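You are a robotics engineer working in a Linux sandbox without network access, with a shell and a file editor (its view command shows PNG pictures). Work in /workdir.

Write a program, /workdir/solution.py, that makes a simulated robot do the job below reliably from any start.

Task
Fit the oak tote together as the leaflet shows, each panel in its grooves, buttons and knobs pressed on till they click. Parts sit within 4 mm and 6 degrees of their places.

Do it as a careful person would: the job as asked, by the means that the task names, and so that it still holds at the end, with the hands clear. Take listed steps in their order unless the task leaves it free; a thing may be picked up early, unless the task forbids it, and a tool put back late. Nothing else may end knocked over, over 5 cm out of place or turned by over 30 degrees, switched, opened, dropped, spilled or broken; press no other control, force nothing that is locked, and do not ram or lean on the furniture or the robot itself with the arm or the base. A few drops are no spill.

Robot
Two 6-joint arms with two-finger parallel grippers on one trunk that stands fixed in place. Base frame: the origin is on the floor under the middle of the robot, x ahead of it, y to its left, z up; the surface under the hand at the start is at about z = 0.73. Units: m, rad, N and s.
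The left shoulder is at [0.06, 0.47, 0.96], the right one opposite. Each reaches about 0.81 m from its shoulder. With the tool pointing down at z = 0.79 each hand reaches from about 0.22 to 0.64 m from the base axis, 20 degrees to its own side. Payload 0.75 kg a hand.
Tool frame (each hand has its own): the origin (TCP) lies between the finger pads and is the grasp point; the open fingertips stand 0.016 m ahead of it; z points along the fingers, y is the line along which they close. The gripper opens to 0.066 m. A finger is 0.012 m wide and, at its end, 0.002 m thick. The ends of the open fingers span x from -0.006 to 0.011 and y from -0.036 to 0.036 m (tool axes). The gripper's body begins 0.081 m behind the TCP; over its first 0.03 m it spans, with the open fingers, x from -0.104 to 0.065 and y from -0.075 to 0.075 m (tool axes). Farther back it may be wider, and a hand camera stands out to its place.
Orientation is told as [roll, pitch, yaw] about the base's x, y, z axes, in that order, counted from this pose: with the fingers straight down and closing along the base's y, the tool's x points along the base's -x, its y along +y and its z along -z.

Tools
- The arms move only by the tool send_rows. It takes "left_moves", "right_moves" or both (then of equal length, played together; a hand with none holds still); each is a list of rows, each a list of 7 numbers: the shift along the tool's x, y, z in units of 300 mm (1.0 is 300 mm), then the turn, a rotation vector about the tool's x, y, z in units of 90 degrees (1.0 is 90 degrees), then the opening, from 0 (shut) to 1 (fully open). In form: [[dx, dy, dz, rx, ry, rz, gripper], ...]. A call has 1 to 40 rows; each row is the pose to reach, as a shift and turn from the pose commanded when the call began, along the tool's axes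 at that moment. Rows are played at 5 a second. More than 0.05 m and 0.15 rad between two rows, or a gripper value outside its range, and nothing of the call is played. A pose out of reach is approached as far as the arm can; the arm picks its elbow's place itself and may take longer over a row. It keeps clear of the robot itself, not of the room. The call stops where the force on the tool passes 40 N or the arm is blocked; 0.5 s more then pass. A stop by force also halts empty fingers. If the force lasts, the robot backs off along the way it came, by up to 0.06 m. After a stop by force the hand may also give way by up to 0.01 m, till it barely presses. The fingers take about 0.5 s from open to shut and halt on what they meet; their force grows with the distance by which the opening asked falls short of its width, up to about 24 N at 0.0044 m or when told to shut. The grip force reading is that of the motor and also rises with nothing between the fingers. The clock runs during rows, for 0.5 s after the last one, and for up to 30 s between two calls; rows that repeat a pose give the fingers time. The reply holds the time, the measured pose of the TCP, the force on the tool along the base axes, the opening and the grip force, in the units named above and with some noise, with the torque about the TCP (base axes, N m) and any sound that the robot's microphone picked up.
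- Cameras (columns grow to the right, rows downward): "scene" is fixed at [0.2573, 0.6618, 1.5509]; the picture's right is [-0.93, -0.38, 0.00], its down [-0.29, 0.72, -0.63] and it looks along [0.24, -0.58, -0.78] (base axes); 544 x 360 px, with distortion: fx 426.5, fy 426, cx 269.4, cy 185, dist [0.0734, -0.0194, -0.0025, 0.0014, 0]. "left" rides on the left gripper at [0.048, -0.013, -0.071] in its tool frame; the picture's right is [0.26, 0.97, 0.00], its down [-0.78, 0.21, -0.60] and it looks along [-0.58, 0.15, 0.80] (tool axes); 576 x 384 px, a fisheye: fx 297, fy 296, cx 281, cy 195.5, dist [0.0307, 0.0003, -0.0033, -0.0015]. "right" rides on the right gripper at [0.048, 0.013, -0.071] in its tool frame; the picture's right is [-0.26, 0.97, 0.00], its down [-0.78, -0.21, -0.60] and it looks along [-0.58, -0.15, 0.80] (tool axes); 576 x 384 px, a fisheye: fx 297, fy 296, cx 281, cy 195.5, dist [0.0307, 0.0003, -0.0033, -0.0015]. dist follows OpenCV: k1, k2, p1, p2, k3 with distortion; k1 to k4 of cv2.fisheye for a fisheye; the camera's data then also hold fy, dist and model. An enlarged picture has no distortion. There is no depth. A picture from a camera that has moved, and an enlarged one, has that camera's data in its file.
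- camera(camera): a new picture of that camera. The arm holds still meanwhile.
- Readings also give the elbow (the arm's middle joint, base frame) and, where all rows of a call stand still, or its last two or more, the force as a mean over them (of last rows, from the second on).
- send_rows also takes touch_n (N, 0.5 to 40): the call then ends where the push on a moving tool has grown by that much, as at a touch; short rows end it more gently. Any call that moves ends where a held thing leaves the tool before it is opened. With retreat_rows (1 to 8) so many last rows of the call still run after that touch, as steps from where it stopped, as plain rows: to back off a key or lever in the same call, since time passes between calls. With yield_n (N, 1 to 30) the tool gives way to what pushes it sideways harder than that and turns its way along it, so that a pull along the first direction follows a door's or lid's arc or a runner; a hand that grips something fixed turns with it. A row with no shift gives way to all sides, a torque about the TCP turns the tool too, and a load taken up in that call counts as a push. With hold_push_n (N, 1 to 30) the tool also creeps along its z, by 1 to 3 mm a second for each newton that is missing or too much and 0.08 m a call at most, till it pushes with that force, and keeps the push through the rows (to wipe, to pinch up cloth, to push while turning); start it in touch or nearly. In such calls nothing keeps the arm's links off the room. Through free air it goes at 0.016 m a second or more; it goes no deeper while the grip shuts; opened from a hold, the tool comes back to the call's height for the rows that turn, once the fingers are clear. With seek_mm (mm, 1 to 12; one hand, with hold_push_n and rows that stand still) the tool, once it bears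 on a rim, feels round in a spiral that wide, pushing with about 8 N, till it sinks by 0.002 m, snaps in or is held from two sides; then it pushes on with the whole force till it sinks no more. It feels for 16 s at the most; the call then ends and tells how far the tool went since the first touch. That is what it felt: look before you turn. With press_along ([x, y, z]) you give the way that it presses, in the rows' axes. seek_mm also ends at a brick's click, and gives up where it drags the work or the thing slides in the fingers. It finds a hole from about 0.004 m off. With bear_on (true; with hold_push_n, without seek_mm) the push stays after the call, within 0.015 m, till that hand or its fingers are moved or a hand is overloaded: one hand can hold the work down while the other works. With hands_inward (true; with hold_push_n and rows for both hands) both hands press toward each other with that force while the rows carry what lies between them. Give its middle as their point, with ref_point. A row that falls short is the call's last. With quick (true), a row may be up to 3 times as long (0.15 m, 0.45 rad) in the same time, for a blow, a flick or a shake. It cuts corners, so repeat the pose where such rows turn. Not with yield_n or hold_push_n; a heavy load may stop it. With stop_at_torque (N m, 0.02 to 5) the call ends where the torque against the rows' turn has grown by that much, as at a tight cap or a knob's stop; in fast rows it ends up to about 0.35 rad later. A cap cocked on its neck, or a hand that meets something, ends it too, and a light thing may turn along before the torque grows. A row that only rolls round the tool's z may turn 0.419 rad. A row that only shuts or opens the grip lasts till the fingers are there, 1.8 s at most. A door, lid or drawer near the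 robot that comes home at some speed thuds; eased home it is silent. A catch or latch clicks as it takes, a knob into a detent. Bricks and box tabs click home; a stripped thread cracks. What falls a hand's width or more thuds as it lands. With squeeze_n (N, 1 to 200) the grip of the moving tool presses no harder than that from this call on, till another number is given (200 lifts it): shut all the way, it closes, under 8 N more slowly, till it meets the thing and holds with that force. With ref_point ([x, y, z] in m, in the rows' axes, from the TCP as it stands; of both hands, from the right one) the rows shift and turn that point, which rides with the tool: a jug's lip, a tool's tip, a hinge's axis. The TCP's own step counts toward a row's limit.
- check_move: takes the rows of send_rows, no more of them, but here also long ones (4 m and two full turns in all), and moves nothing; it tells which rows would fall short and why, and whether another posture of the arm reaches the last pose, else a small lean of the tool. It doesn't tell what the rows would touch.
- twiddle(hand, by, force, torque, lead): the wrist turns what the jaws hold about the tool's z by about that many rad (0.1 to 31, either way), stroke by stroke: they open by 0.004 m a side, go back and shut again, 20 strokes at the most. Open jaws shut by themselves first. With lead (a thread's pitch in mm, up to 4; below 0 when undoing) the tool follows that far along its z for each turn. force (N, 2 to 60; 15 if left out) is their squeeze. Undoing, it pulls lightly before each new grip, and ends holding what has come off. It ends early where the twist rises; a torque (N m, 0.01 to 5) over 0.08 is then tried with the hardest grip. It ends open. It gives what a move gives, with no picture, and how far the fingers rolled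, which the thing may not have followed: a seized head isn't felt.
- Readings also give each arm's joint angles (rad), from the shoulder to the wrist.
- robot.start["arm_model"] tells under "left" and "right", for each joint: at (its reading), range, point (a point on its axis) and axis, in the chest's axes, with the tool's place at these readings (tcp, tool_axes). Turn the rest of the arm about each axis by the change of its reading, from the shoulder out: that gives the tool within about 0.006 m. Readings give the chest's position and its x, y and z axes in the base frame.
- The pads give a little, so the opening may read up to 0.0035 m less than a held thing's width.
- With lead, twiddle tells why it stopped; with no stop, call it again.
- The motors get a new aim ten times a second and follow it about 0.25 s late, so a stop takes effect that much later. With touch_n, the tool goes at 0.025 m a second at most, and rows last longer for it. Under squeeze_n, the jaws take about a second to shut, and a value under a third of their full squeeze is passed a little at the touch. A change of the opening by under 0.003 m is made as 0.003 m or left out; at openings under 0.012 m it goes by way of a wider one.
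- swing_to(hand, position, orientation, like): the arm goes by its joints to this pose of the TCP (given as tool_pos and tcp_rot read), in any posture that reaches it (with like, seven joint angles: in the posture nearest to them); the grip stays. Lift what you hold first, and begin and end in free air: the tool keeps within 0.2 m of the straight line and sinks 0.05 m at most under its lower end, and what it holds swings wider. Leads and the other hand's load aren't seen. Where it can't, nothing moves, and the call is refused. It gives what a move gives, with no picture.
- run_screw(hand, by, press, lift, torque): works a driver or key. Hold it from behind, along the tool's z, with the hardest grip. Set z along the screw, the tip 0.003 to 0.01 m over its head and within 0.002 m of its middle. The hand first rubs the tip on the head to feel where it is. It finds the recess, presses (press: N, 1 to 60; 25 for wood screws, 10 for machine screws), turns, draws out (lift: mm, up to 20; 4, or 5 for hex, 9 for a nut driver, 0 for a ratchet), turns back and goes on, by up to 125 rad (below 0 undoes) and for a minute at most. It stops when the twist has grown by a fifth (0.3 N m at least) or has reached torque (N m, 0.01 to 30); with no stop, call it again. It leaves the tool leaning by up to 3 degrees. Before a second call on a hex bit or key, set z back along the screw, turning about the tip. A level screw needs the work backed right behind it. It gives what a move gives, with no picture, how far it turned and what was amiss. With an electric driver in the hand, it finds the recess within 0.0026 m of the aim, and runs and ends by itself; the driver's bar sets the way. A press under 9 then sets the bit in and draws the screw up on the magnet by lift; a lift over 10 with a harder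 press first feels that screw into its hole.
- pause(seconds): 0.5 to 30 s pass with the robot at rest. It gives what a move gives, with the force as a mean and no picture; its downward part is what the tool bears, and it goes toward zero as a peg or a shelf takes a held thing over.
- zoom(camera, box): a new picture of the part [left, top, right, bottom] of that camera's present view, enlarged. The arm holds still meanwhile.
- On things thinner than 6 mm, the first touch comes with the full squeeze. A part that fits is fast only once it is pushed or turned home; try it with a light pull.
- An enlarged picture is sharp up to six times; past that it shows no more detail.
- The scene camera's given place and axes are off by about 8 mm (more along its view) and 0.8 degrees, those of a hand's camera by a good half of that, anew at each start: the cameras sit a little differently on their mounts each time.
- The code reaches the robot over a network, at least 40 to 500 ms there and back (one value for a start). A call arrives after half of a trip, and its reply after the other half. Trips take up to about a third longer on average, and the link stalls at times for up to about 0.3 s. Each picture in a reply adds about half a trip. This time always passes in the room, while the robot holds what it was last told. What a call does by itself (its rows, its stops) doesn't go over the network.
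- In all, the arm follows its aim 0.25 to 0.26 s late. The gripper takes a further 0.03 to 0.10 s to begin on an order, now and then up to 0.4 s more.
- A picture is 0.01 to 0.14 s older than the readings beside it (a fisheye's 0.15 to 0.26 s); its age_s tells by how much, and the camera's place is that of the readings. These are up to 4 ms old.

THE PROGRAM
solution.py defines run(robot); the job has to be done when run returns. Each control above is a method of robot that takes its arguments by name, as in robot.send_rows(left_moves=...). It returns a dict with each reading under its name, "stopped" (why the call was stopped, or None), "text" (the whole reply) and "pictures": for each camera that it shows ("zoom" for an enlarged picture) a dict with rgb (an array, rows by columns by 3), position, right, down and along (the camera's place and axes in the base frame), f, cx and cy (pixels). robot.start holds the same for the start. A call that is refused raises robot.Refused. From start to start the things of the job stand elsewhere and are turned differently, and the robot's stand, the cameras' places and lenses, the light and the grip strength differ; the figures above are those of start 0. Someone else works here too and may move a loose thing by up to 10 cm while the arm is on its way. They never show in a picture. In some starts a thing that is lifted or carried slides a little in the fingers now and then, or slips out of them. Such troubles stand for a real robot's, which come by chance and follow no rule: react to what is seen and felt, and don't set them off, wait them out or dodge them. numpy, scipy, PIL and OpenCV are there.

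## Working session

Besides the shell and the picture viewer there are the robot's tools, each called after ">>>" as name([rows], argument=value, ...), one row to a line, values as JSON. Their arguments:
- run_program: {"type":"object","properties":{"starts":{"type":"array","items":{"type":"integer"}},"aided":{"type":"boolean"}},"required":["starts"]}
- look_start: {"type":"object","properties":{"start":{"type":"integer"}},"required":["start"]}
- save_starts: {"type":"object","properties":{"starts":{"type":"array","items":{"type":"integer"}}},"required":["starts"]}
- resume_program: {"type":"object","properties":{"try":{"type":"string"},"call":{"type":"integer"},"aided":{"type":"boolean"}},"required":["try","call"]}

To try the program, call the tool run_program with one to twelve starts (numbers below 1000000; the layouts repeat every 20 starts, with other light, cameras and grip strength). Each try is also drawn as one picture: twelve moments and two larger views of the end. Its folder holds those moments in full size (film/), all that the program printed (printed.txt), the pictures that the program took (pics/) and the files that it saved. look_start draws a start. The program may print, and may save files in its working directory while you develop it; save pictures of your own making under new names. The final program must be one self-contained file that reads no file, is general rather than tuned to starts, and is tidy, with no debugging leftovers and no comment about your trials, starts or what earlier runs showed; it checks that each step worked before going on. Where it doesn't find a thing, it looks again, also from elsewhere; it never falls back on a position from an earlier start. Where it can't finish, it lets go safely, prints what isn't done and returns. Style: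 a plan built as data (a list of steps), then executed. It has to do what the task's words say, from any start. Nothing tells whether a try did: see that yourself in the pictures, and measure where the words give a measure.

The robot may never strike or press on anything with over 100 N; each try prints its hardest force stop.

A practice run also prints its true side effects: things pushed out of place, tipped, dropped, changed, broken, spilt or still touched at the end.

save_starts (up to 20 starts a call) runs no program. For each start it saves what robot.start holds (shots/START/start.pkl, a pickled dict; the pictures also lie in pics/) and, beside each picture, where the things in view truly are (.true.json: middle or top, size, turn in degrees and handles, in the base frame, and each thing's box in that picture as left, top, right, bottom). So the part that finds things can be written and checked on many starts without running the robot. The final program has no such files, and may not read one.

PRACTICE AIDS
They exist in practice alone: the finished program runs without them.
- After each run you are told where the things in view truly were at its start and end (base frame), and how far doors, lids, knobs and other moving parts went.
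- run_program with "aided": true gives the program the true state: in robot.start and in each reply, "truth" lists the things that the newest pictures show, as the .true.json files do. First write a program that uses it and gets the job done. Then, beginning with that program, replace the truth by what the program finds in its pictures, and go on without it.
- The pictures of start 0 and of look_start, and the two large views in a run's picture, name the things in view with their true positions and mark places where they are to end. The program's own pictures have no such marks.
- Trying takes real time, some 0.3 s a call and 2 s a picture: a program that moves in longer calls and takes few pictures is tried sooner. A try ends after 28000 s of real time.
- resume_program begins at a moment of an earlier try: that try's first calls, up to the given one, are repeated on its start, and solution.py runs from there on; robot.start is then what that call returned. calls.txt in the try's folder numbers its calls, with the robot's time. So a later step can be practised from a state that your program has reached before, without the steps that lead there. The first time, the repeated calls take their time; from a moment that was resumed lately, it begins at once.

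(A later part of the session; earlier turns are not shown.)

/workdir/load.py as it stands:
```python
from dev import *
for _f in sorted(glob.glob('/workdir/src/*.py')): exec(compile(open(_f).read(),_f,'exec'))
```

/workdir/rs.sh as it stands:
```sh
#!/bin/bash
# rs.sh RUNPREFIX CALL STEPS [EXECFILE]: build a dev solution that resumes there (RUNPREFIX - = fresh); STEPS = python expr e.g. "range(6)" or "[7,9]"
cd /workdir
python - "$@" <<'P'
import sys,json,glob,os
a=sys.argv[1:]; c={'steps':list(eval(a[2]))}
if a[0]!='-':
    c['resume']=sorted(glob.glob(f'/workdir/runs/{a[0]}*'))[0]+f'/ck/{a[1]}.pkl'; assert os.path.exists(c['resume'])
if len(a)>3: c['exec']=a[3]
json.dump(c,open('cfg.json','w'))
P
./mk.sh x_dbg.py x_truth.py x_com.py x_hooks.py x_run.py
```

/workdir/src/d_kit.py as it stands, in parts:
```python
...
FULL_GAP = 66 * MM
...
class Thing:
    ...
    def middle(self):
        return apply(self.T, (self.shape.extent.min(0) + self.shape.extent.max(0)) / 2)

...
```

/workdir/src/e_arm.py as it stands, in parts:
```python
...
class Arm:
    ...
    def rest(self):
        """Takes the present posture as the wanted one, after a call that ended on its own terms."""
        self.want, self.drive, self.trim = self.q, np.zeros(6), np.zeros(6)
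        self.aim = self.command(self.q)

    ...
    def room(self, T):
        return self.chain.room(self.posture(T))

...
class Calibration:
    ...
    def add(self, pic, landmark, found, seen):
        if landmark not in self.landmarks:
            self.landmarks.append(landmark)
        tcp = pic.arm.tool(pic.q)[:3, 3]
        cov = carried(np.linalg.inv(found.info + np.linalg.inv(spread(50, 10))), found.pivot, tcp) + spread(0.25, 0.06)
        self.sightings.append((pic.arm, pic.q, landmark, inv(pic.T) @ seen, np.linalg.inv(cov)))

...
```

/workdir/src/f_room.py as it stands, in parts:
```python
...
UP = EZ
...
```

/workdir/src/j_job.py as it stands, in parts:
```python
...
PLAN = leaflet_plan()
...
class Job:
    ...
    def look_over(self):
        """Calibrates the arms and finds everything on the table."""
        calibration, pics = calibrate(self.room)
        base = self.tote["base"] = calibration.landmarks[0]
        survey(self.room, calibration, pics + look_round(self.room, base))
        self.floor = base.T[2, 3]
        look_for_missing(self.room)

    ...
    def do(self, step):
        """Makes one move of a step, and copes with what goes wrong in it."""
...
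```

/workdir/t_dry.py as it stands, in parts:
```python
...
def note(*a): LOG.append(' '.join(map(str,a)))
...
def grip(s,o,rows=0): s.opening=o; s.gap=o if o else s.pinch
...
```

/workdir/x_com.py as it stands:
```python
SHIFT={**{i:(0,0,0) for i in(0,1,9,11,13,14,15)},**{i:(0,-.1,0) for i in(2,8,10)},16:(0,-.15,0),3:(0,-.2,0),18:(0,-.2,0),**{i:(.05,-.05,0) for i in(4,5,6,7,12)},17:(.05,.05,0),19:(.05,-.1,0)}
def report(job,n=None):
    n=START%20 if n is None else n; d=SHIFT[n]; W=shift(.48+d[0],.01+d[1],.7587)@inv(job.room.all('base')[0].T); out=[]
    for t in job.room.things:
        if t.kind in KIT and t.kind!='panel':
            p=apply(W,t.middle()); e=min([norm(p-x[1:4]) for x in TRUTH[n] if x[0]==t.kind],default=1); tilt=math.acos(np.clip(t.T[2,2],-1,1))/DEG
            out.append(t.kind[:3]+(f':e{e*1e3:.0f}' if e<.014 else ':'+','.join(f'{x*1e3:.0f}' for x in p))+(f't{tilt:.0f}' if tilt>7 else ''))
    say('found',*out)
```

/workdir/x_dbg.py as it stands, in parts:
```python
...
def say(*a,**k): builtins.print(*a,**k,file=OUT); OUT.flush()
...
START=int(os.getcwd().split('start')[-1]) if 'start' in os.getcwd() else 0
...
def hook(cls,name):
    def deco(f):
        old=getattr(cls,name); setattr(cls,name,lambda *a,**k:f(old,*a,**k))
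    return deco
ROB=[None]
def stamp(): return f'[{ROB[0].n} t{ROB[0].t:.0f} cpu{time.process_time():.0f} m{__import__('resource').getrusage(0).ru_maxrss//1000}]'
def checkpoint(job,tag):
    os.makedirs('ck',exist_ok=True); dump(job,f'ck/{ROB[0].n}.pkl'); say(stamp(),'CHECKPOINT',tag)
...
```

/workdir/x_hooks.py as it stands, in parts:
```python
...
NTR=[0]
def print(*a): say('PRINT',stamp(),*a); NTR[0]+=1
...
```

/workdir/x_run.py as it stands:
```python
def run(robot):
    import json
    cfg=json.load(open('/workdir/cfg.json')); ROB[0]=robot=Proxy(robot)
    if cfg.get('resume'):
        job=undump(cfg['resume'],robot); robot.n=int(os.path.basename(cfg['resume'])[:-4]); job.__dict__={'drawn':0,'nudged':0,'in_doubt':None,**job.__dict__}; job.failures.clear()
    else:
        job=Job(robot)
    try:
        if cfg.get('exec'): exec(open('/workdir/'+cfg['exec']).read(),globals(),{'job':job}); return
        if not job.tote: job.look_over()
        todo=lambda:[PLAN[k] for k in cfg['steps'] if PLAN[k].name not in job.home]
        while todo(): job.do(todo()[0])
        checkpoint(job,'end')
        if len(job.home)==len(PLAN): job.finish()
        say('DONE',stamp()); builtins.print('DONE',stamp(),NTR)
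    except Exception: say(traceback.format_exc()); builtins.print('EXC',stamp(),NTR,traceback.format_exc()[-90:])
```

```bash
cd /workdir; cat src/e_arm.py
```

```text
# --------------------------------------------------------------------------------------
# One arm: its calibration, its motions and its camera
# --------------------------------------------------------------------------------------
class Trouble(Exception):
    """A step did not go as planned."""


SAG = np.array([[0, -9, 5, 0, 0, 0], [0, 55, 0, 0, 50, 0]]) * 1e-3      # rad a joint gives: fixed, per metre of lever
STICK = np.array([[3, 6, 5.5, 4, 3.5, 4], [0, 11, 0, 0, 0, 0]]) * 1e-3   # rad it trails its command, likewise
GIVE = np.array([0, 2.4, 3.0, 10, 10, 0]) * 1e-3                         # rad it gives for each N m
HOVER = 2.2 * MM


class Arm:
    """Postures q are joint readings; poses are where the tool truly is, as far as the calibration knows."""

    def __init__(self, robot, name):
        self.robot, self.name, self.side = robot, name, 1 if name == "left" else -1
        self.chain = Chain(robot.start["arm_model"][name], np.array(robot.start["chest position"]))
        self.errors = np.zeros(12)
        self.lens = Picture(robot.start["pictures"][name])
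        self.opening = FULL_GAP
        self.partner, self.held, self.hold, self.snaps = None, None, None, 0
        self.note(robot.start)
        self.rest()
        self.mount = inv(self.tool()) @ self.lens.T

    def note(self, reply):
        turn = Rotation.from_euler("xyz", reply[self.name + "_tcp_rot"]).as_matrix() @ TOOL_DOWN
        self.q = self.chain.solve(pose(turn, reply[self.name + "_tool_pos"]))
        self.gap = reply[self.name + "_finger_gap"]

    def rest(self):
        """Takes the present posture as the wanted one, after a call that ended on its own terms."""
        self.want, self.drive, self.trim = self.q, np.zeros(6), np.zeros(6)
        self.aim = self.command(self.q)

    def command(self, q):
        """The pose to ask for so that the joints, with their sag and friction, come to rest at q."""
        lever = -self.chain.jacobian(q)[2]
        stick = STICK[0] + STICK[1] * np.abs(lever)
        return self.chain.tool(q + self.trim - SAG[0] - SAG[1] * lever + stick * self.drive)

    def footing(self):
        return twist(self.errors[:6], self.chain.shoulder)

    def tool(self, q=None):
        return self.footing() @ self.chain.tool((self.q if q is None else q) + self.errors[6:])

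    def posture(self, T):
        return self.chain.solve(inv(self.footing()) @ T) - self.errors[6:]

    def room(self, T):
        return self.chain.room(self.posture(T))

    def boxes(self, q, gap=None, load=True):
        fore, tool, _ = self.chain.frames(q + self.errors[6:])
        hand = hand_boxes(max(self.gap, self.opening) if gap is None else gap)
        if load and self.held:
            hand += self.held.shape.bulk.at(self.hold)
        return hand.at(self.footing() @ tool) + FOREARM.bulk.at(self.footing() @ fore)

    def solids(self, q):
        """The hand and forearm, as things that hide others."""
        fore, tool, _ = self.chain.frames(q + self.errors[6:])
        fore, tool = self.footing() @ fore, self.footing() @ tool
        return [(BODY, tool), (FOREARM, fore)] + [(FINGERS[k], tool @ shift(y=(k - 0.5) * self.gap)) for k in (0, 1)]

    def send(self, aims):
        """Plays commanded poses, one a row, and tells why the call was stopped, if it was."""
        aims = [blend(A, B, share) for A, B in zip([self.aim, *aims], aims)
                for share in shares(max(norm((B - A)[:3, 3]) / 0.048, turn_between(A, B) / 0.145))]
        if len(aims) > 40:
            return self.send(aims[:len(aims) // 2]) or self.send(aims[len(aims) // 2:])
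        steps = inv(self.aim) @ np.array(aims)
        rows = np.column_stack([steps[:, :3, 3] / 0.3, rotvec(steps) / (math.pi / 2),
                                np.full(len(steps), self.opening / FULL_GAP)])
        try:
            reply = self.robot.send_rows(**{self.name + "_moves": rows.tolist()})
        except self.robot.Refused as refusal:
            self.want, self.drive = self.q, np.zeros(6)
            raise Trouble(f"a move of the {self.name} hand was refused: {refusal}")
        self.aim = aims[-1]
        self.note(reply)
        self.partner.note(reply)
        if self.held:
            self.held.T = self.tool() @ self.hold
        self.snaps += any("snap" in line or "click" in line for line in reply["text"].split("\n") if "heard" in line)
        stopped = reply["stopped"] or ("out of reach" if "out of reach" in reply["text"] else None)
        if stopped:
            self.rest()
        return stopped

    def follow(self, path, pace, learn=0.5):
        """Runs through the postures with a soft start and a softer end; `pace` is the longest row at each."""
        pace, path = np.broadcast_to(pace, len(path)), np.vstack([self.want, path])
        T = self.chain.tool(path)
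        lengths = np.maximum(np.linalg.norm(np.diff(T[:, :3, 3], axis=0), axis=1), 0.33 * turn_between(T[1:], T[:-1]))
        run = np.r_[0, np.cumsum(np.maximum(lengths, 0.25 * np.abs(np.diff(path, axis=0)).max(1)) + 1e-9)]
        done, aims = 0.0, []
        while done < run[-1]:
            done = min(run[-1], done + min(np.interp(done, run[1:], pace), 6 * MM + done,
                                           0.45 * (run[-1] - done) + 0.6 * MM))
            q = np.array([np.interp(done, run, path[:, j]) for j in range(6)])
            self.drive = np.clip(self.drive + (q - self.want) / 2e-3, -1, 1)
            self.want = q
            aims.append(self.command(q))
        stopped = self.send(aims + aims[-1:])
        self.trim += learn * (self.want - self.q)
        return stopped

    def straight(self, *poses):
        """Postures along straight lines from the wanted pose through the given ones."""
        out, last = [], self.tool(self.want)
        for T in poses:
            out += [blend(last, T, share)
                    for share in shares(max(norm((T - last)[:3, 3]) / 0.008, turn_between(T, last) / 0.04))]
            last = T
        return self.posture(np.array(out))

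    def slide(self, *poses, pace=0.012, learn=0.5):
        path = self.straight(*poses)
        if self.chain.room(path).min() < -0.16 or np.abs(np.diff(np.vstack([self.want, path]), axis=0)).max() > 0.6:
            raise Trouble(f"the {self.name} hand cannot go straight there")
        return self.follow(path, pace, learn)

    def steps_to(self, T, point):
        """Joint steps that bring a point of the tool to its place at T, without and with the turn, and the rates."""
        tool = self.tool()
        here = apply(tool, point)
        J = lever_to(tool[:3, 3], here) @ self.chain.jacobian(self.q + self.errors[6:])
        miss = np.r_[apply(T, point) - here, rotvec(T @ inv(tool))]
        return np.r_[np.linalg.solve(J[:3, :3], miss[:3]), 0, 0, 0], np.linalg.solve(J, miss), J

    def edge_in(self, T, point, tolerance, turn):
        """Works the joints against their friction till the shoulder alone would lower a point of the tool to its
        place at T. `tolerance` is a matrix that scales a level miss to the miss allowed."""
        push, ramp = np.zeros(6), np.zeros(6)
        for attempt in range(16):
            step, full, J = self.steps_to(T, point)
            rates = J[:2, [0, 2]] - np.outer(J[:2, 1], J[2, [0, 2]]) / J[2, 1]
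            misses = tolerance @ rates * step[[0, 2]] / (1 + (attempt / 12) ** 2)
            height = -step[1] * J[2, 1] - step[2] * J[2, 2]
            turned = turn_between(T, self.tool()) > turn * (1 + attempt / 5)
            if height < -1.5 * MM or not turned and norm(misses.sum(1)) < 1 and 0.6 * MM < height < 4 * MM:
                return
            step = full if turned else step
            step[1] += HOVER / J[2, 1]
            size = np.linalg.norm(misses, axis=0)
            on = np.r_[size[0] > 0.5, not 0.9 * MM < height < 3.6 * MM, size[1] > 0.5, np.abs(step[3:]) > 0.4 * turn]
            ramp = np.where(np.sign(step) * on == push, np.minimum(ramp + 0.25, 1.5), 0)
            push = np.sign(step) * on
            self.drive, self.want = push * (0.7 + ramp), self.q + step * on
            if self.send([self.command(self.want)] * 2):
                return

    def plunge(self, T, point, depth):
        """Lowers a point of the tool by the shoulder alone, gently; tells how far below its place at T it got."""
        start, rate = self.q, self.steps_to(T, point)[2][2, 1]
        sunk = lambda: apply(T, point)[2] - apply(self.tool(), point)[2]
        way, self.drive = depth - sunk(), np.eye(6)[1]
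        for extra in (0, 3 * MM, 6 * MM):
            stages = (1, 1) if extra else (0.25, 0.5, 0.75, 1, 1)
            if self.send([self.command(start - self.drive * s * (way + extra) / rate) for s in stages]):
                break
            if sunk() > depth - MM:
                break
        self.want = self.q
        return sunk()

    def bear_down(self, T, point, most, done):
        """Pushes a point of the tool down along the upright line through its place at T, harder step by step, till
        `done` accepts its height above that place or the force reaches `most`; then eases off."""
        height = lambda: apply(self.tool(), point)[2] - apply(T, point)[2]
        lever = -self.steps_to(T, point)[2][2]
        self.drive = np.sign(lever) * (np.abs(lever) > 0.04)
        for force in np.arange(2, most + 1, 2.0):
            q = self.posture(moved(T, UP * height())) + GIVE * lever * force
            if self.send([self.command(q)] * 2) or done(height()):
                break
        self.ease_off()

    def ease_off(self):
        """Stops pushing, and stays where it has got to."""
        self.want, self.drive = self.q, np.zeros(6)
        self.send([blend(self.aim, self.command(self.q), share) for share in (0.5, 1, 1)])

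    def grip(self, opening, rows=4):
        self.opening = float(np.clip(opening, 0, FULL_GAP))
        return self.send([self.aim] * rows)

    def picture(self, points=None, margin=0.01):
        """A whole picture, or an enlarged one that takes in the points with a margin about them."""
        if points is None:
            data = self.robot.camera(camera=self.name)["pictures"][self.name]
        else:
            P = apply(inv(self.tool() @ self.mount), np.reshape(points, (-1, 3)))
            depth = np.maximum(P[:, 2:], 0.5 * np.linalg.norm(P, axis=1, keepdims=True))
            lo, hi = ((P[:, :2] - margin) / depth).min(0), ((P[:, :2] + margin) / depth).max(0)
            (u, v), half = (lo + hi) / 2, min((hi - lo).max() / 2, 1.1)
            ends = self.lens.pixels([[u - half, v, 1], [u + half, v, 1]])
            left = int(np.clip(ends[0, 0], 0, self.lens.w - 100))
            right = int(np.clip(ends[1, 0], left + 100, self.lens.w))
            row = int(np.clip(ends[:, 1].mean(), 12, self.lens.h - 12))
            data = self.robot.zoom(camera=self.name, box=[left, row - 10, right, row + 10])["pictures"]["zoom"]
        pic = Picture(data)
        pic.arm, pic.gap, pic.q = self, self.gap, self.q
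        self.correct(pic)
        pic.screens += [(shape, inv(pic.T) @ T) for shape, T in in_view(pic, self.partner.solids(self.partner.q))]
        if self.held:
            self.held.T = self.tool() @ self.hold
        return pic

    def correct(self, pic):
        pic.T = self.tool(pic.q) @ self.mount
        pic.screens = [(FINGERS[k], inv(self.mount) @ shift(y=(k - 0.5) * pic.gap)) for k in (0, 1)]

    def find_mount(self, pics):
        """Finds where the camera sits on the hand from the fingers' edges in its pictures."""
        for pic in pics:
            pic.T, pic.screens = self.mount, []
        shifts = np.array(list(itertools.product((-5, 0, 5), (-5, 0, 5), range(-15, 16, 5)))) * MM @ self.mount[:3, :3].T
        found = fit_from(pose(None, shifts), pics, [(finger_edges(pics[0].gap), np.eye(4))], [],
                         self.mount[:3, 3], spread(2.5, 0.5), 100)
        self.mount = inv(found.motion) @ self.mount
        for pic in pics:
            self.correct(pic)


class Calibration:
    """Finds both arms' errors from sightings of level landmarks on the mat, and the landmarks' places with them."""

    def __init__(self, arms):
        self.arms, self.landmarks, self.sightings = arms, [], []

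    def add(self, pic, landmark, found, seen):
        if landmark not in self.landmarks:
            self.landmarks.append(landmark)
        tcp = pic.arm.tool(pic.q)[:3, 3]
        cov = carried(np.linalg.inv(found.info + np.linalg.inv(spread(50, 10))), found.pivot, tcp) + spread(0.25, 0.06)
        self.sightings.append((pic.arm, pic.q, landmark, inv(pic.T) @ seen, np.linalg.inv(cov)))

    def solve(self):
        """The unknowns are each arm's footing and joint offsets, the mat's height and each landmark's place on it."""
        deviations = np.r_[[6 * MM] * 3, 0.4 * DEG, 0.4 * DEG, 0.2 * DEG, [0.7 * DEG] * 3, 2 * DEG, 2.5 * DEG, 4 * DEG]
        free = np.ones(1 + 3 * len(self.landmarks))
        prior = np.r_[deviations, deviations, free] ** -2.0
        for _ in range(6):
            H, g = np.diag(prior), -prior * np.r_[self.arms[0].errors, self.arms[1].errors, 0 * free]
            for arm, q, landmark, seen, info in self.sightings:
                tool, k, n = arm.tool(q), 12 * self.arms.index(arm), 25 + 3 * self.landmarks.index(landmark)
                r = untwist(tool @ arm.mount @ seen @ inv(landmark.T), tool[:3, 3])
                J = np.zeros((6, len(prior)))
                J[:, k:k + 6] = lever_to(arm.chain.shoulder, tool[:3, 3])
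                J[:, k + 6:k + 12] = arm.chain.jacobian(q + arm.errors[6:])
                J[:, [n, n + 1, 24, n + 2]] = -lever_to(landmark.T[:3, 3], tool[:3, 3])[:, [0, 1, 2, 5]]
                W = J.T @ info / math.sqrt(1 + r @ info @ r / 30)
                H += W @ J
                g -= W @ r
            step = np.linalg.solve(H, g)
            for k, arm in enumerate(self.arms):
                arm.errors = arm.errors + step[12 * k:12 * k + 12]
            for landmark, (x, y, yaw) in zip(self.landmarks, step[25:].reshape(-1, 3)):
                landmark.T = upright(landmark.T[:3, 3] + (x, y, step[24]), yaw_of(landmark.T) + yaw)
```

```bash
cd /workdir; tail -5 runs/047_start199/calls.txt; cat > x_e5.py <<'E'
for a in job.room.arms:
    a.note(ROB[0].start); a.rest(); a.opening=FULL_GAP
while PLAN[5].name not in job.home: job.do(PLAN[5])
checkpoint(job,'end'); builtins.print('DONE',stamp(),NTR)
E
./rs.sh 048_start199 291 "[5]" x_e5.py; cat dev.py | head -70
```

```text
306 805.5 s send_rows
307 805.9 s zoom
308 806.5 s zoom
309 822.5 s send_rows
310 828.1 s send_rows
15:26:14
import pickle,glob,os,json,sys
import numpy as np, cv2
np.set_printoptions(precision=4,suppress=True,linewidth=160)
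def sheet(ims,cols,path='tmp/a.png',scale=1.0,rgb=True):
    h=max(i.shape[0] for i in ims); w=max(i.shape[1] for i in ims)
    out=np.zeros((h*((len(ims)+cols-1)//cols),w*cols,3),np.uint8)
    for k,i in enumerate(ims):
        if i.ndim==2: i=np.dstack([i]*3)
        out[k//cols*h:k//cols*h+i.shape[0],k%cols*w:k%cols*w+i.shape[1]]=i
    if scale!=1: out=cv2.resize(out,None,fx=scale,fy=scale,interpolation=cv2.INTER_AREA if scale<1 else cv2.INTER_CUBIC)
    cv2.imwrite(path,out[...,::-1] if rgb else out)
def last(n=-1): return sorted(glob.glob('runs/*'))[n]
def draw(pic,items,solids=(),scale=1,col=(0,255,0),im=None,g=None):
    if im is None: im=cv2.resize(pic.rgb,None,fx=scale,fy=scale,interpolation=cv2.INTER_CUBIC)
    if items:
        P,uv,n,ids=g['edge_points'](pic,items,list(solids),100000)
        for u in np.round((uv+.5)*scale-.5).astype(int):
            if 0<=u[1]<im.shape[0] and 0<=u[0]<im.shape[1]: im[u[1],u[0]]=col
    return im
```

>>> resume_program(try="047_start199", call=310)

```text
start 199: the program ran to its end; ended at 1305 s after 142 calls; force stops 0; side effects: none; picture: runs/049_start199/film.png
truly, at the start (base frame, m): corner post middle [0.633, 0.285, 0.787], turned -86.0 degrees; corner post middle [0.331, -0.032, 0.787], turned -175.0 degrees; corner post middle [0.657, 0.138, 0.787], turned 110.0 degrees; corner post middle [0.618, 0.084, 0.787], turned -143.0 degrees; tall post middle [0.57, 0.125, 0.835], turned -90.0 degrees; tall post middle [0.57, 0.191, 0.835], turned -90.0 degrees; ply panel middle [0.385, -0.33, 0.778], turned -90.0 degrees; ply panel middle [0.431, -0.33, 0.778], turned -90.0 degrees; ply panel middle [0.477, -0.33, 0.778], turned -90.0 degrees; ply panel middle [0.523, -0.33, 0.778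], turned -90.0 degrees; ply panel middle [0.569, -0.33, 0.778], turned -90.0 degrees; ply panel middle [0.615, -0.33, 0.778], turned -90.0 degrees; carrying bar middle [0.321, 0.132, 0.747], turned 100.0 degrees; red button middle [0.481, 0.321, 0.744], turned 108.0 degrees; red button middle [0.663, 0.209, 0.748], turned 14.0 degrees; red button middle [0.416, 0.269, 0.748], turned 97.0 degrees
truly, at the end (base frame, m): corner post middle [0.588, -0.206, 0.791], turned 90.0 degrees; corner post middle [0.472, -0.206, 0.791], turned 0.0 degrees; corner post middle [0.588, 0.026, 0.791], turned -180.0 degrees; corner post middle [0.472, 0.026, 0.791], turned -90.0 degrees; tall post middle [0.588, -0.09, 0.835], turned 90.0 degrees; tall post middle [0.472, -0.09, 0.835], turned -89.0 degrees; ply panel middle [0.385, -0.33, 0.778], turned -90.0 degrees; ply panel middle [0.431, -0.33, 0.778], turned -90.0 degrees; ply panel middle [0.477, -0.33, 0.778], turned -90.0 degrees; ply panel middle [0.523, -0.33, 0.778], turned -90.0 degrees; ply panel middle [0.569, -0.33, 0.778], turned -90.0 degrees; ply panel middle [0.615, -0.33, 0.778], turned -90.0 degrees; carrying bar middle [0.32, 0.132, 0.747], turned 100.0 degrees; red button middle [0.481, 0.321, 0.744], turned 108.0 degrees; red button middle [0.663, 0.209, 0.748], turned 14.0 degrees; red button middle [0.416, 0.269, 0.748], turned 97.0 degrees
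DONE [433 t1304 cpu115 m268] [2]
```

```bash
cd /workdir; cut -c1-230 runs/049_start199/out.txt
```

```text
STEP 5 near right post [291 t0 cpu1 m95]
[291 t0 cpu1 m95] CHECKPOINT near right post
[293 t836 cpu4 m116] sight corner post [0. 0. 0.] 0deg tilt 0 
PRINT [293 t836 cpu4 m116] near right post: the corner post is no longer where it was seen
[293 t836 cpu4 m116] CHECKPOINT near right post
[301 t852 cpu22 m145] searched {'corner post': 1} found []
[339 t980 cpu34 m268] searched {'corner post': 1} found [('corner post', array([433., -64., 753.]), 90)]
[345 t1030 cpu59 m268] sight corner post [-0.1  0.8  0.4] 89deg tilt 91 0.50 v[1, 2, 3]
[345 t1030 cpu59 m268] CHECKPOINT near right post
[345 t1030 cpu80 m268] NUDGE right corner post [433. -63. 753.] from [462. -62. 763.] by [-50.  -1.   0.] p[457. -61. 771.] az-15 t50 expect [393. -64. 753.] turn 0
  shut [ 0.9 -0.6 -0.7 -0.2 -0.1  0.1] F[0.5, 1.3, 3.0] gap 66.0
[352 t1073 cpu80 m268] CHECKPOINT near right post
[361 t1098 cpu87 m268] searched {'corner post': 1} found [('corner post', array([390., -64., 752.]), 90)]
[368 t1127 cpu90 m268] sight corner post [ 0.  -0.4  0.8] 90deg tilt 90 0.50 v[4, 5, 6]
[368 t1127 cpu90 m268] CHECKPOINT near right post
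[368 t1127 cpu90 m268] pick right corner post [389. -32. 753.] p[ 0.  0. 55.] az0 t55  ^ room 0.28
  see v7 [-0.2  1.9  1.3  1.   0.2  0.5] 0.55/29
  shut [ 0.7 -0.5 -0.1  0.1  0.1 -0.1] F[-5.5, -4.4, 5.3] gap 44.9
  hold v8 own  [-0.5 -0.1  0.7  0.5  0.8 -0.6] 0.59/16 0.60/16 gap 25.1
[377 t1154 cpu92 m268] CHECKPOINT near right post
[377 t1154 cpu92 m268] fit right p[-4.  0. 55.] az0 t56 drop 0 room 0.44
  hold v0 both  [ 0.1  0.1  0.  -0.1 -0.3  0.4] 0.46/27 0.46/27 gap 25.1
  look v[9, 10] miss [-0.3 -7.2 41.2] rot [-0.2 -0.2 -0.8] sc [57 55] tote [0.  2.6 1.1] F[-0.5, -0.3, 1.8] gap 25.1
PRINT [382 t1178 cpu97 m268] near right post: the grooves of the corner post face the wrong way
[382 t1178 cpu97 m268] CHECKPOINT near right post
  hold v11 own  [-0.3 -0.  -0.2  0.2  0.3  0.1] 0.45/10 0.47/10 gap 25.1
  hold v12 side  [ 0.5 -0.1 -1.3  0.1 -0.2  0.1] 0.42/19 0.42/19 gap 25.1
  hold settled [-0.3 -0.  -0.2  0.4  0.3  0.3]
[385 t1184 cpu101 m268] set down right at [347. -59. 756.]  
  hold v13 own  [ 0.7 -0.1  1.3 -0.6 -4.1  0.1] 0.62/16 0.62/16 gap 25.1
  let go at [350.6 -55.7 756.7] [ 0.6 -0.6] F[-2.1, -2.0, 5.0] gap 25.1
[396 t1219 cpu103 m268] CHECKPOINT near right post
[403 t1237 cpu104 m268] sight corner post [-0.2 -1.1  0.2] 0deg tilt 0 0.51 v[14, 15, 16]
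[403 t1237 cpu104 m268] CHECKPOINT near right post
[403 t1237 cpu105 m268] pick right corner post [350. -57. 756.] p[ 0.  0. 35.] az90 t25   room 0.31
  see v17 [ 0.   0.1  0.4  0.  -0.  -0. ] 0.50/30
  shut [-0.3  0.4  0.8  0.1  0.2  0.1] F[-5.7, -6.2, 3.1] gap 45.1
  hold v18 own  [ 0.2 -0.1  1.  -0.6  1.3  0.1] 0.52/16 0.52/17 gap 25.1
[411 t1260 cpu109 m268] CHECKPOINT near right post
[411 t1260 cpu109 m268] fit right p[ 0.  0. 37.] az89 t26 drop 0 room 0.51
  hold v0 both  [ 0.5  0.4 -0.2 -0.1 -1.  -0.2] 0.58/31 0.59/31 gap 25.1
  look v[19, 20] miss [ 2.6  1.9 47.5] rot [ 1.4 -0.7  0.1] sc [71 64] tote [-0.5 -1.   0.2] F[-2.4, -0.5, 2.1] gap 25.1
  look v[21, 22] miss [-1.9 -0.2  8.3] rot [-0.2  0.1  0. ] sc [72 67] tote [0.  0.2 0.3] F[-3.1, -1.5, 3.0] gap 25.1
  edged 4 [0.7 0.1 1.7] [ 0.7  0.1  1.7  0.2 -0.2 -0.1] F[3.2, 1.2, -1.9] gap 25.1
  plunged 2 [-0.2 -1.  -4.7] F[-2.7, -1.0, 4.3] gap 25.1
  look v[23, 24] miss [-0.2 -0.3 -4.4] rot [0.5 0.  0.1] sc [73 61] tote [ 0.1 -0.  -0.2] F[-2.7, -1.0, 4.3] gap 25.1
  seated 1 [0.5 0.  0.9] F[-4.6, -1.9, 3.3] gap 25.1
  let go at [ 466.9 -208.2  760.2] [ 0.2 -0. ] F[-4.6, -1.9, 3.3] gap 25.1
[431 t1304 cpu114 m268] CHECKPOINT near right post
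[433 t1304 cpu115 m268] measure [ 0.2 -0.6  0.5 -0.1 -0.1  0.3] 0.57/44 v[25, 26] 
[433 t1304 cpu115 m268] CHECKPOINT end
```

View /workdir/runs/049_start199/film.png

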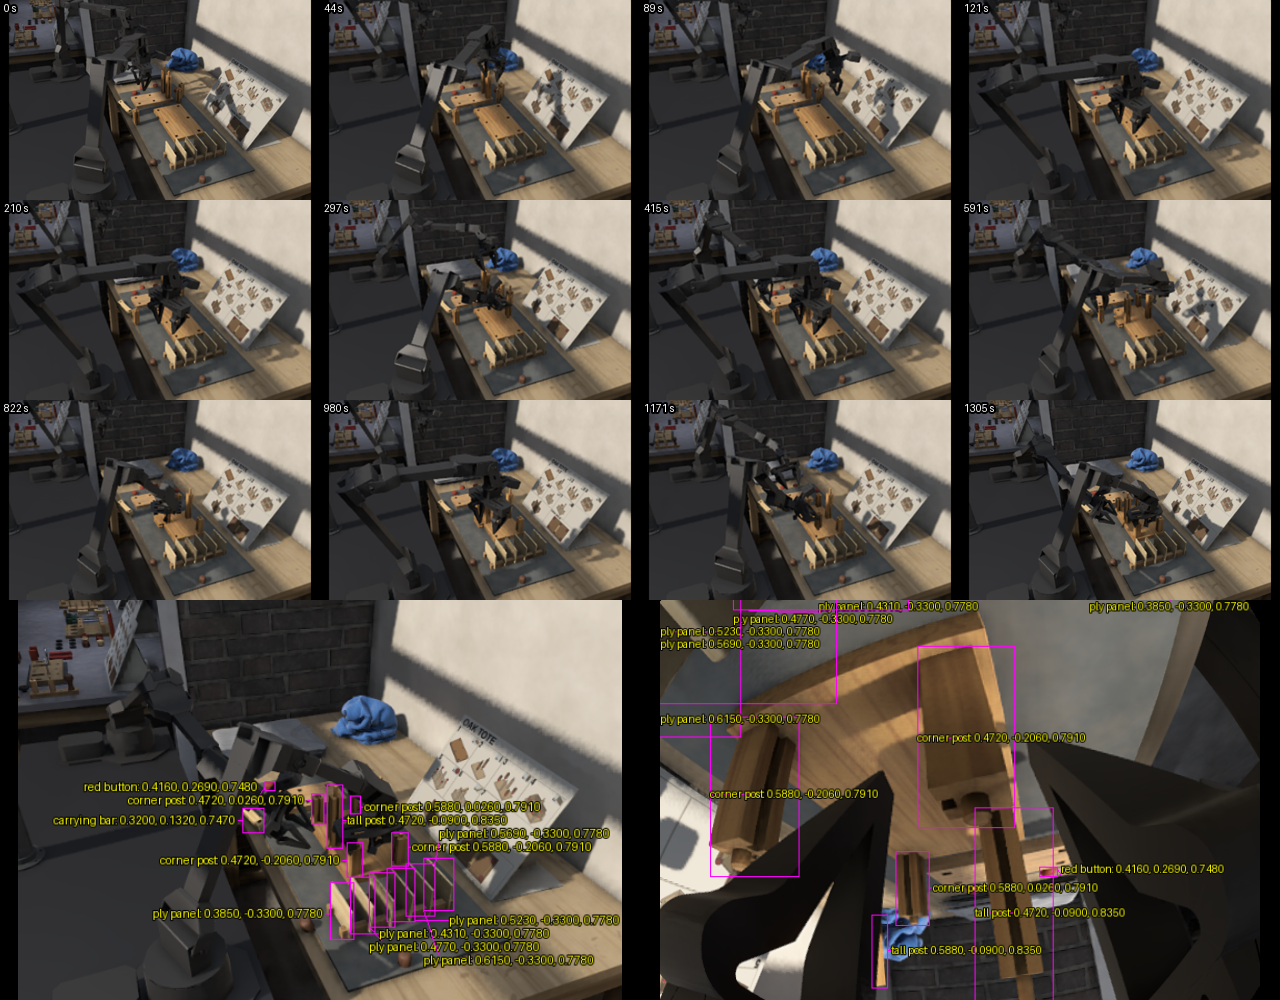

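```bash
cd /workdir; echo; grep -l "Stopped" runs/0[34]*/printed.txt
```

```text
runs/041_start132/printed.txt
runs/046_start160/printed.txt
runs/047_start199/printed.txt
```

```bash
cd /workdir; cat src/f_room.py | sed -n 1,230p
```

```text
# --------------------------------------------------------------------------------------
# The room: what stands where, and ways through it
# --------------------------------------------------------------------------------------
TABLE = 0.73
UP = EZ
NEVER = 1e3
PITCHED = 13 * DEG   # the angle between the fingers and a line of sight that passes well ahead of them
STRIDE = np.array([0.6, 0.6, 0.45, 0.2, 0.25, 0.12])   # metres that the hand sweeps for a radian of each joint
TRUNK = Boxes.between([[(-0.3, -0.5, -0.175), (0.118, 0.5, -0.115)], [(-0.1, -0.08, -0.13), (0.08, 0.08, 0.04)]])
UNSURVEYED = Boxes.between([[(0.2, -1, 0), (1.2, 1, TABLE + 0.21)], [(0.66, -1, 0), (1.2, 1, 1.1)]])


class NoWay(Trouble):
    """No free way to a pose was found, and the hand has not moved."""


def looking(arm, target, distance, heading, tilt, roll=0.0):
    """Tool poses from which the camera sees the target between the fingers; `tilt` is counted from straight down."""
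    sight = about(2, heading) @ about(1, -tilt) @ TOOL_DOWN @ about(2, roll)
    R = sight @ about(1, PITCHED)
    return pose(R, target - sight[:, :, 2] * distance[:, None] - R @ arm.mount[:3, 3])


class Room:
    def __init__(self, robot):
        self.arms = left, right = [Arm(robot, "left"), Arm(robot, "right")]
        left.partner, right.partner = right, left
        self.things, self.mat, self.table = [], None, TABLE
        self.trunk = sum((TRUNK.at(shift(*arm.chain.shoulder)) for arm in self.arms), Boxes())
        self.furniture, self.fringe = UNSURVEYED, Boxes()

    def idle(self):
        return [arm for arm in self.arms if not arm.held]

    def holder(self):
        return next((arm for arm in self.arms if arm.held), None)

    def all(self, kind):
        return [thing for thing in self.things if thing.kind == kind]

    def standing(self, without=()):
        return [thing for thing in self.things if thing not in without and all(thing is not a.held for a in self.arms)]

    def support(self, point):
        """The height of the board, mat or table under a point."""
        for board in self.all("base") + self.all("stand") + [self.mat]:
            if (np.abs(apply(inv(board.T), point)[:2]) < board.shape.extent.max(0)[:2]).all():
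                return board.T[2, 3]
        return self.table

    def bodies(self, without=()):
        return sum((thing.shape.bulk.at(thing.T) for thing in self.standing(without)), self.furniture)

    def obstacles(self, arm=None, without=()):
        """All that `arm` must keep clear of; with no arm, all but the arms."""
        boxes = self.bodies(without) + self.trunk + self.fringe
        if arm:
            other = arm.partner
            boxes += other.boxes(other.q, load=other.held not in without)
        return boxes

    def solids(self, without=()):
        """The things that may hide something from a camera."""
        return [thing.solid() for thing in self.things if thing not in without]

    def way_up(self, thing, least):
        """How far a part has to be lifted to come free of all that stands about it."""
        rises = np.arange(least, 0.17, 0.01)
        gaps = thing.shape.bulk.at(moved(thing.T, np.outer(rises, UP))).gap(self.bodies([thing]))
        return rises[np.argmax(gaps > 2 * MM)]

    def free_spots(self, thing, obstacles):
        """Roomy places, well apart and near to both hands: what bears each, the point, and a cost for the crowding."""
        tops, found = [self.mat] + self.all("stand") * (thing.kind in TINTS), []
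        for top in tops:
            hx, hy = top.shape.extent.max(0)[:2] - 0.022
            points = apply(top.T, list(itertools.product(np.arange(-hx, hx, 0.01), np.arange(-hy, hy, 0.01), [0])))
            above = obstacles.bounds()[0][:, 2] + obstacles.bounds()[1][:, 2] > top.T[2, 3] + 3 * MM
            uprights = Boxes.between([(0, 0, 0), (0, 0, 0.1)]).at(pose(None, points))
            clear = uprights.gap(Boxes(obstacles.T[above], obstacles.half[above]), 0.08)
            far = np.max([np.linalg.norm((points - arm.chain.shoulder)[:, :2], axis=1) for arm in self.arms], 0)
            found += [(max(d, 0.57) - 2.5 * c, top, p, 2 - c / 0.04) for p, c, d in zip(points, clear, far) if c > 0.028]
        spots = []
        for _, top, point, crowded in sorted(found, key=first):
            if len(spots) < 12 and all(norm(point - spot[1]) > 0.04 for spot in spots):
                spots.append((top, point, crowded))
        return spots

    def bears(self, top, thing, T):
        """For each pose, whether the thing would lie wholly on that top and clear of all else."""
        boxes = thing.shape.bulk.at(inv(top.T) @ T)
        centres, halves = boxes.bounds()
        others = sum((one.shape.bulk.at(inv(top.T) @ one.T) for one in self.standing([thing, top])), Boxes())
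        within = ((np.abs(centres) + halves)[..., :2] < top.shape.extent.max(0)[:2]).all((-1, -2))
        return within & (boxes.gap(others) > 0.012)

    def ways_out(self, arm, q):
        """Postures with the hand higher up, drawn back along its fingers, or drawn in toward its shoulder."""
        T = arm.tool(q)
        inward = unit((arm.chain.shoulder - T[:3, 3]) * (1, 1, 0))
        shifts = [UP * up - T[:3, 2] * back + inward * drawn for up in (0, 0.02, 0.05, 0.1, 0.17)
                  for back, drawn in ((0, 0), (0.025, 0), (0.06, 0), (0.12, 0), (0, 0.04), (0, 0.1))]
        options = arm.posture(moved(T, np.array(shifts[1:])))
        return options[(arm.chain.room(options) > -0.06) & (np.abs(options - q).max(1) < 1.5)]

    def route(self, arm, goal, margin, samples):
        """Postures that lead to the goal with the margin kept, or as much of it as the ends allow; or None."""
        ends, obstacles, rng = np.array([arm.want, goal]), self.obstacles(arm), np.random.default_rng(samples)
        room_at_ends = arm.boxes(ends).gap(obstacles)

        def free(q):
            allowed = (room_at_ends + 0.15 * cdist(q * STRIDE, ends * STRIDE)).min(1)
            return arm.boxes(q).gap(obstacles, margin) > np.minimum(margin, allowed) - 1.5 * MM

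        def line(a, b):
            return np.linspace(a, b, 2 + int(norm((b - a) * STRIDE) / 0.008))

        nodes = np.vstack([self.ways_out(arm, q) for q in ends] + [ends])
        a, b = rng.choice(nodes, (2, samples))
        mixed = a + (b - a) * rng.random((samples, 6))
        mixed += rng.normal(size=(samples, 6)) * rng.random((samples, 1)) * 0.12 / STRIDE
        nodes = np.vstack([nodes[:-2], mixed[arm.chain.room(mixed) > 0]])
        nodes = np.vstack([ends, nodes[free(nodes)]])
        costs, tried = cdist(nodes * STRIDE, nodes * STRIDE) ** 1.3, set()
        for _ in range(60 + samples):
            before = dijkstra(costs, indices=1, return_predecessors=True)[1]
            way = [0]
            while way[-1] > 1 or len(way) == 1:
                way.append(before[way[-1]])
            if way[-1] != 1:
                return None
            for i, j in zip(way, way[1:]):
                if (i, j) not in tried and not free(line(nodes[i], nodes[j])).all():
                    costs[i, j] = costs[j, i] = 0
                    break
                tried.add((i, j))
            else:
                corners = nodes[way]
                path = [corners[:1]]
                while len(corners) > 1:
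                    k = next(k for k in range(len(corners) - 1, 0, -1) if k == 1 or free(line(corners[0], corners[k])).all())
                    path.append(line(corners[0], corners[k])[1:])
                    corners = corners[k:]
                return np.vstack(path)
        return None

    def go(self, arm, T):
        """Takes the hand to a pose by a free way, the slower the nearer it passes to anything."""
        if arm.room(T) < -0.14:
            raise Trouble(f"out of the {arm.name} hand's reach")
        tries = [(34, 20)] * bool(arm.held) + [(20, 40), (14, 200), (8, 400)]   # a held part may slide down
        paths = (self.route(arm, arm.posture(T), margin * MM, samples) for margin, samples in tries)
        path = next((path for path in paths if path is not None), None)
        if path is None:
            raise NoWay(f"no free way for the {arm.name} hand")
        gaps = ndimage.minimum_filter1d(arm.boxes(path).gap(self.obstacles(arm), 0.035), 7)
        stopped = arm.follow(path, np.maximum(gaps, 0.012))
        if stopped:
            raise Trouble(f"the {arm.name} hand was stopped: {stopped}")

    def set_opening(self, arm, opening):
        """Opens or narrows empty fingers, after drawing them clear of whatever they stand beside."""
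        if arm.held or abs(opening - arm.opening) < MM:
            return
        q, obstacles = np.vstack([arm.want, self.ways_out(arm, arm.want)]), self.obstacles(arm)
        gaps = np.min([arm.boxes(q, gap).gap(obstacles, 0.015) for gap in np.linspace(arm.gap, opening, 5)], 0)
        best = np.argmax(gaps - 0.01 * np.linalg.norm((q - q[0]) * STRIDE, axis=1))
        if best:
            self.go(arm, arm.tool(q[best]))
        arm.grip(opening, 2)

    def park(self, arm):
        T = pose(about(2, -0.3 * arm.side) @ TOOL_DOWN, (0.3, 0.47 * arm.side, 1.05))
        if norm(arm.tool()[:3, 3] - T[:3, 3]) > 0.03:
            self.go(arm, T)

    def make_way(self, arm, poses):
        """Sends the other arm home if it stands near where this one is going."""
        other = arm.partner
        if arm.boxes(arm.posture(np.array(poses))).gap(other.boxes(other.q), 0.06).min() < 0.05:
            self.park(other)

    def watch(self, arm, points, poses, along):
        """Puts this arm's camera where it sees the points roughly along a line, clear of the working hand, which will
        pass through `poses`. Tells whether there is such a place."""
        worker, target = arm.partner, np.mean(points, 0)
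        grid = np.array(list(itertools.product((0.17, 0.22, 0.28, 0.35, 0.43), np.arange(-12, 12) * 15 * DEG,
                                               np.arange(25, 80, 10) * DEG)))
        T = np.concatenate([arm.tool(arm.want)[None], looking(arm, target, *grid.T)])
        q, cameras = arm.posture(T), T @ arm.mount
        rays, sight = target - cameras[:, :3, 3], T[:, :3, :3] @ about(1, -PITCHED)[:, 2]
        length, rays = np.linalg.norm(rays, axis=1), unit(rays)
        cost = 3 - 3 * (unit(rays[:, :2]) @ along[:2]) ** 2 + (length / 0.25) ** 2 + 4 * (rays[:, 2] + 0.55) ** 2
        cost += 0.1 * np.sum((q - arm.want) ** 2, 1) + 0.7 * (np.arange(len(T)) > 0)
        cost[(arm.chain.room(q) < 0.08) | (np.sum(rays * sight, 1) < 0.97)] = NEVER
        order = np.argsort(cost)[:min(150, (cost < NEVER).sum())]
        passing = worker.boxes(worker.posture(np.array(poses)), FULL_GAP)
        obstacles = self.obstacles(arm) + Boxes(passing.T.reshape(-1, 4, 4), np.tile(passing.half, (len(poses), 1)))
        solids, barred = self.solids() + worker.solids(worker.q), []
        free = order[arm.boxes(q[order], FULL_GAP).gap(obstacles) > 0.028] if len(order) else ()
        for k in sorted(free, key=lambda k: cost[k] + 6 * hidden(cameras[k, :3, 3], np.array(points), solids).mean()):
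            if len(barred) < 3 and all(norm(q[k] - q[j]) > 0.5 for j in barred):
                try:
                    if k:
                        self.set_opening(arm, FULL_GAP)
                        self.go(arm, T[k])
                    return True
                except NoWay:
                    barred.append(k)
        return False

    def viewpoint(self, arm, target, distance, heading, tilt, roll=0.0):
        """The free tool pose nearest to the wish from which the camera looks at the target."""
        grid = np.array(list(itertools.product((0, 0.03, 0.06, 0.1, 0.15, 0.2), np.arange(-6, 7) * 15 * DEG,
                                               np.arange(-3, 6) * 10 * DEG)))
        T = looking(arm, target, *(grid + (distance, heading, tilt)).T, roll)
        q = arm.posture(T)
        cost = np.sum((grid / (0.06, 30 * DEG, 15 * DEG)) ** 2, 1)
        order = [k for k in np.argsort(cost) if arm.chain.room(q[k]) > 0.1]
        obstacles = self.obstacles(arm)
        for part in np.array_split(order, 1 + len(order) // 30):
            free = part[arm.boxes(q[part], None if arm.held else FULL_GAP).gap(obstacles) > 0.025] if len(part) else []
            if len(free):
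                return T[free[0]]
        return None
```

```bash
cd /workdir; cat > x_e6.py <<'E'
import json
rng=np.random.default_rng(START); DROPPED=set()
@hook(Arm,'follow')
def _(old,s,path,*a,rng=rng,DROPPED=DROPPED,**k):
    t=s.held
    if t and t.kind in('corner post','tall post','button','knob','bar') and id(t) not in DROPPED and sys._getframe(2).f_code.co_name=='go' and len(path)>8 and rng.random()<(0.3 if t.kind=='tall post' else 0.6):
        n=int(rng.uniform(0.25,1)*len(path)); DROPPED.add(id(t)); pace=np.broadcast_to(a[0],len(path))
        old(s,path[:n],pace[:n]); say(stamp(),'STAGED DROP',t.kind,np.round(t.middle()*1e3)); s.grip(s.gap+0.012,3); s.grip(0,4); s.rest(); return 'staged drop'
    return old(s,path,*a,**k)
job.look_over(); bad=[]
for k in json.load(open('/workdir/cfg.json'))['steps']:
    try:
        while PLAN[k].name not in job.home: job.do([p for p in PLAN[:k+1] if p.name not in job.home and p.name not in bad][0])
    except Trouble as e: say('GAVE UP',e); bad.append(PLAN[k].name); checkpoint(job,'gaveup')
checkpoint(job,'end'); builtins.print('DONE',stamp(),NTR,len(DROPPED),bad)
E
grep -n "^def hook" -A8 x_*.py off.py | head -14; grep -n "START=" x_*.py; ./rs.sh - 0 "range(6)" x_e6.py
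```

```text
x_dbg.py:45:def hook(cls,name):
x_dbg.py-46-    def deco(f):
x_dbg.py-47-        old=getattr(cls,name); setattr(cls,name,lambda *a,**k:f(old,*a,**k))
x_dbg.py-48-    return deco
x_dbg.py-49-ROB=[None]
x_dbg.py-50-def stamp(): return f'[{ROB[0].n} t{ROB[0].t:.0f} cpu{time.process_time():.0f} m{__import__('resource').getrusage(0).ru_maxrss//1000}]'
x_dbg.py-51-def checkpoint(job,tag):
x_dbg.py-52-    os.makedirs('ck',exist_ok=True); dump(job,f'ck/{ROB[0].n}.pkl'); say(stamp(),'CHECKPOINT',tag)
x_dbg.py-53-_note=Arm.note
x_dbg.py:6:START=int(os.getcwd().split('start')[-1]) if 'start' in os.getcwd() else 0
15:38:10
```

```bash
cd /workdir; python -V; python -c "
exec('bad=[1]\nprint([p for p in range(3) if p not in bad])',globals(),{})"; sed -i '1a globals()["job"]=job; globals()["bad"]=[]' x_e6.py; sed -i 's/^job.look_over(); bad=\[\]/job.look_over()/' x_e6.py; head -3 x_e6.py
```

```text
Python 3.13.15
[0, 2]
import json
globals()["job"]=job; globals()["bad"]=[]
rng=np.random.default_rng(START); DROPPED=set()
```

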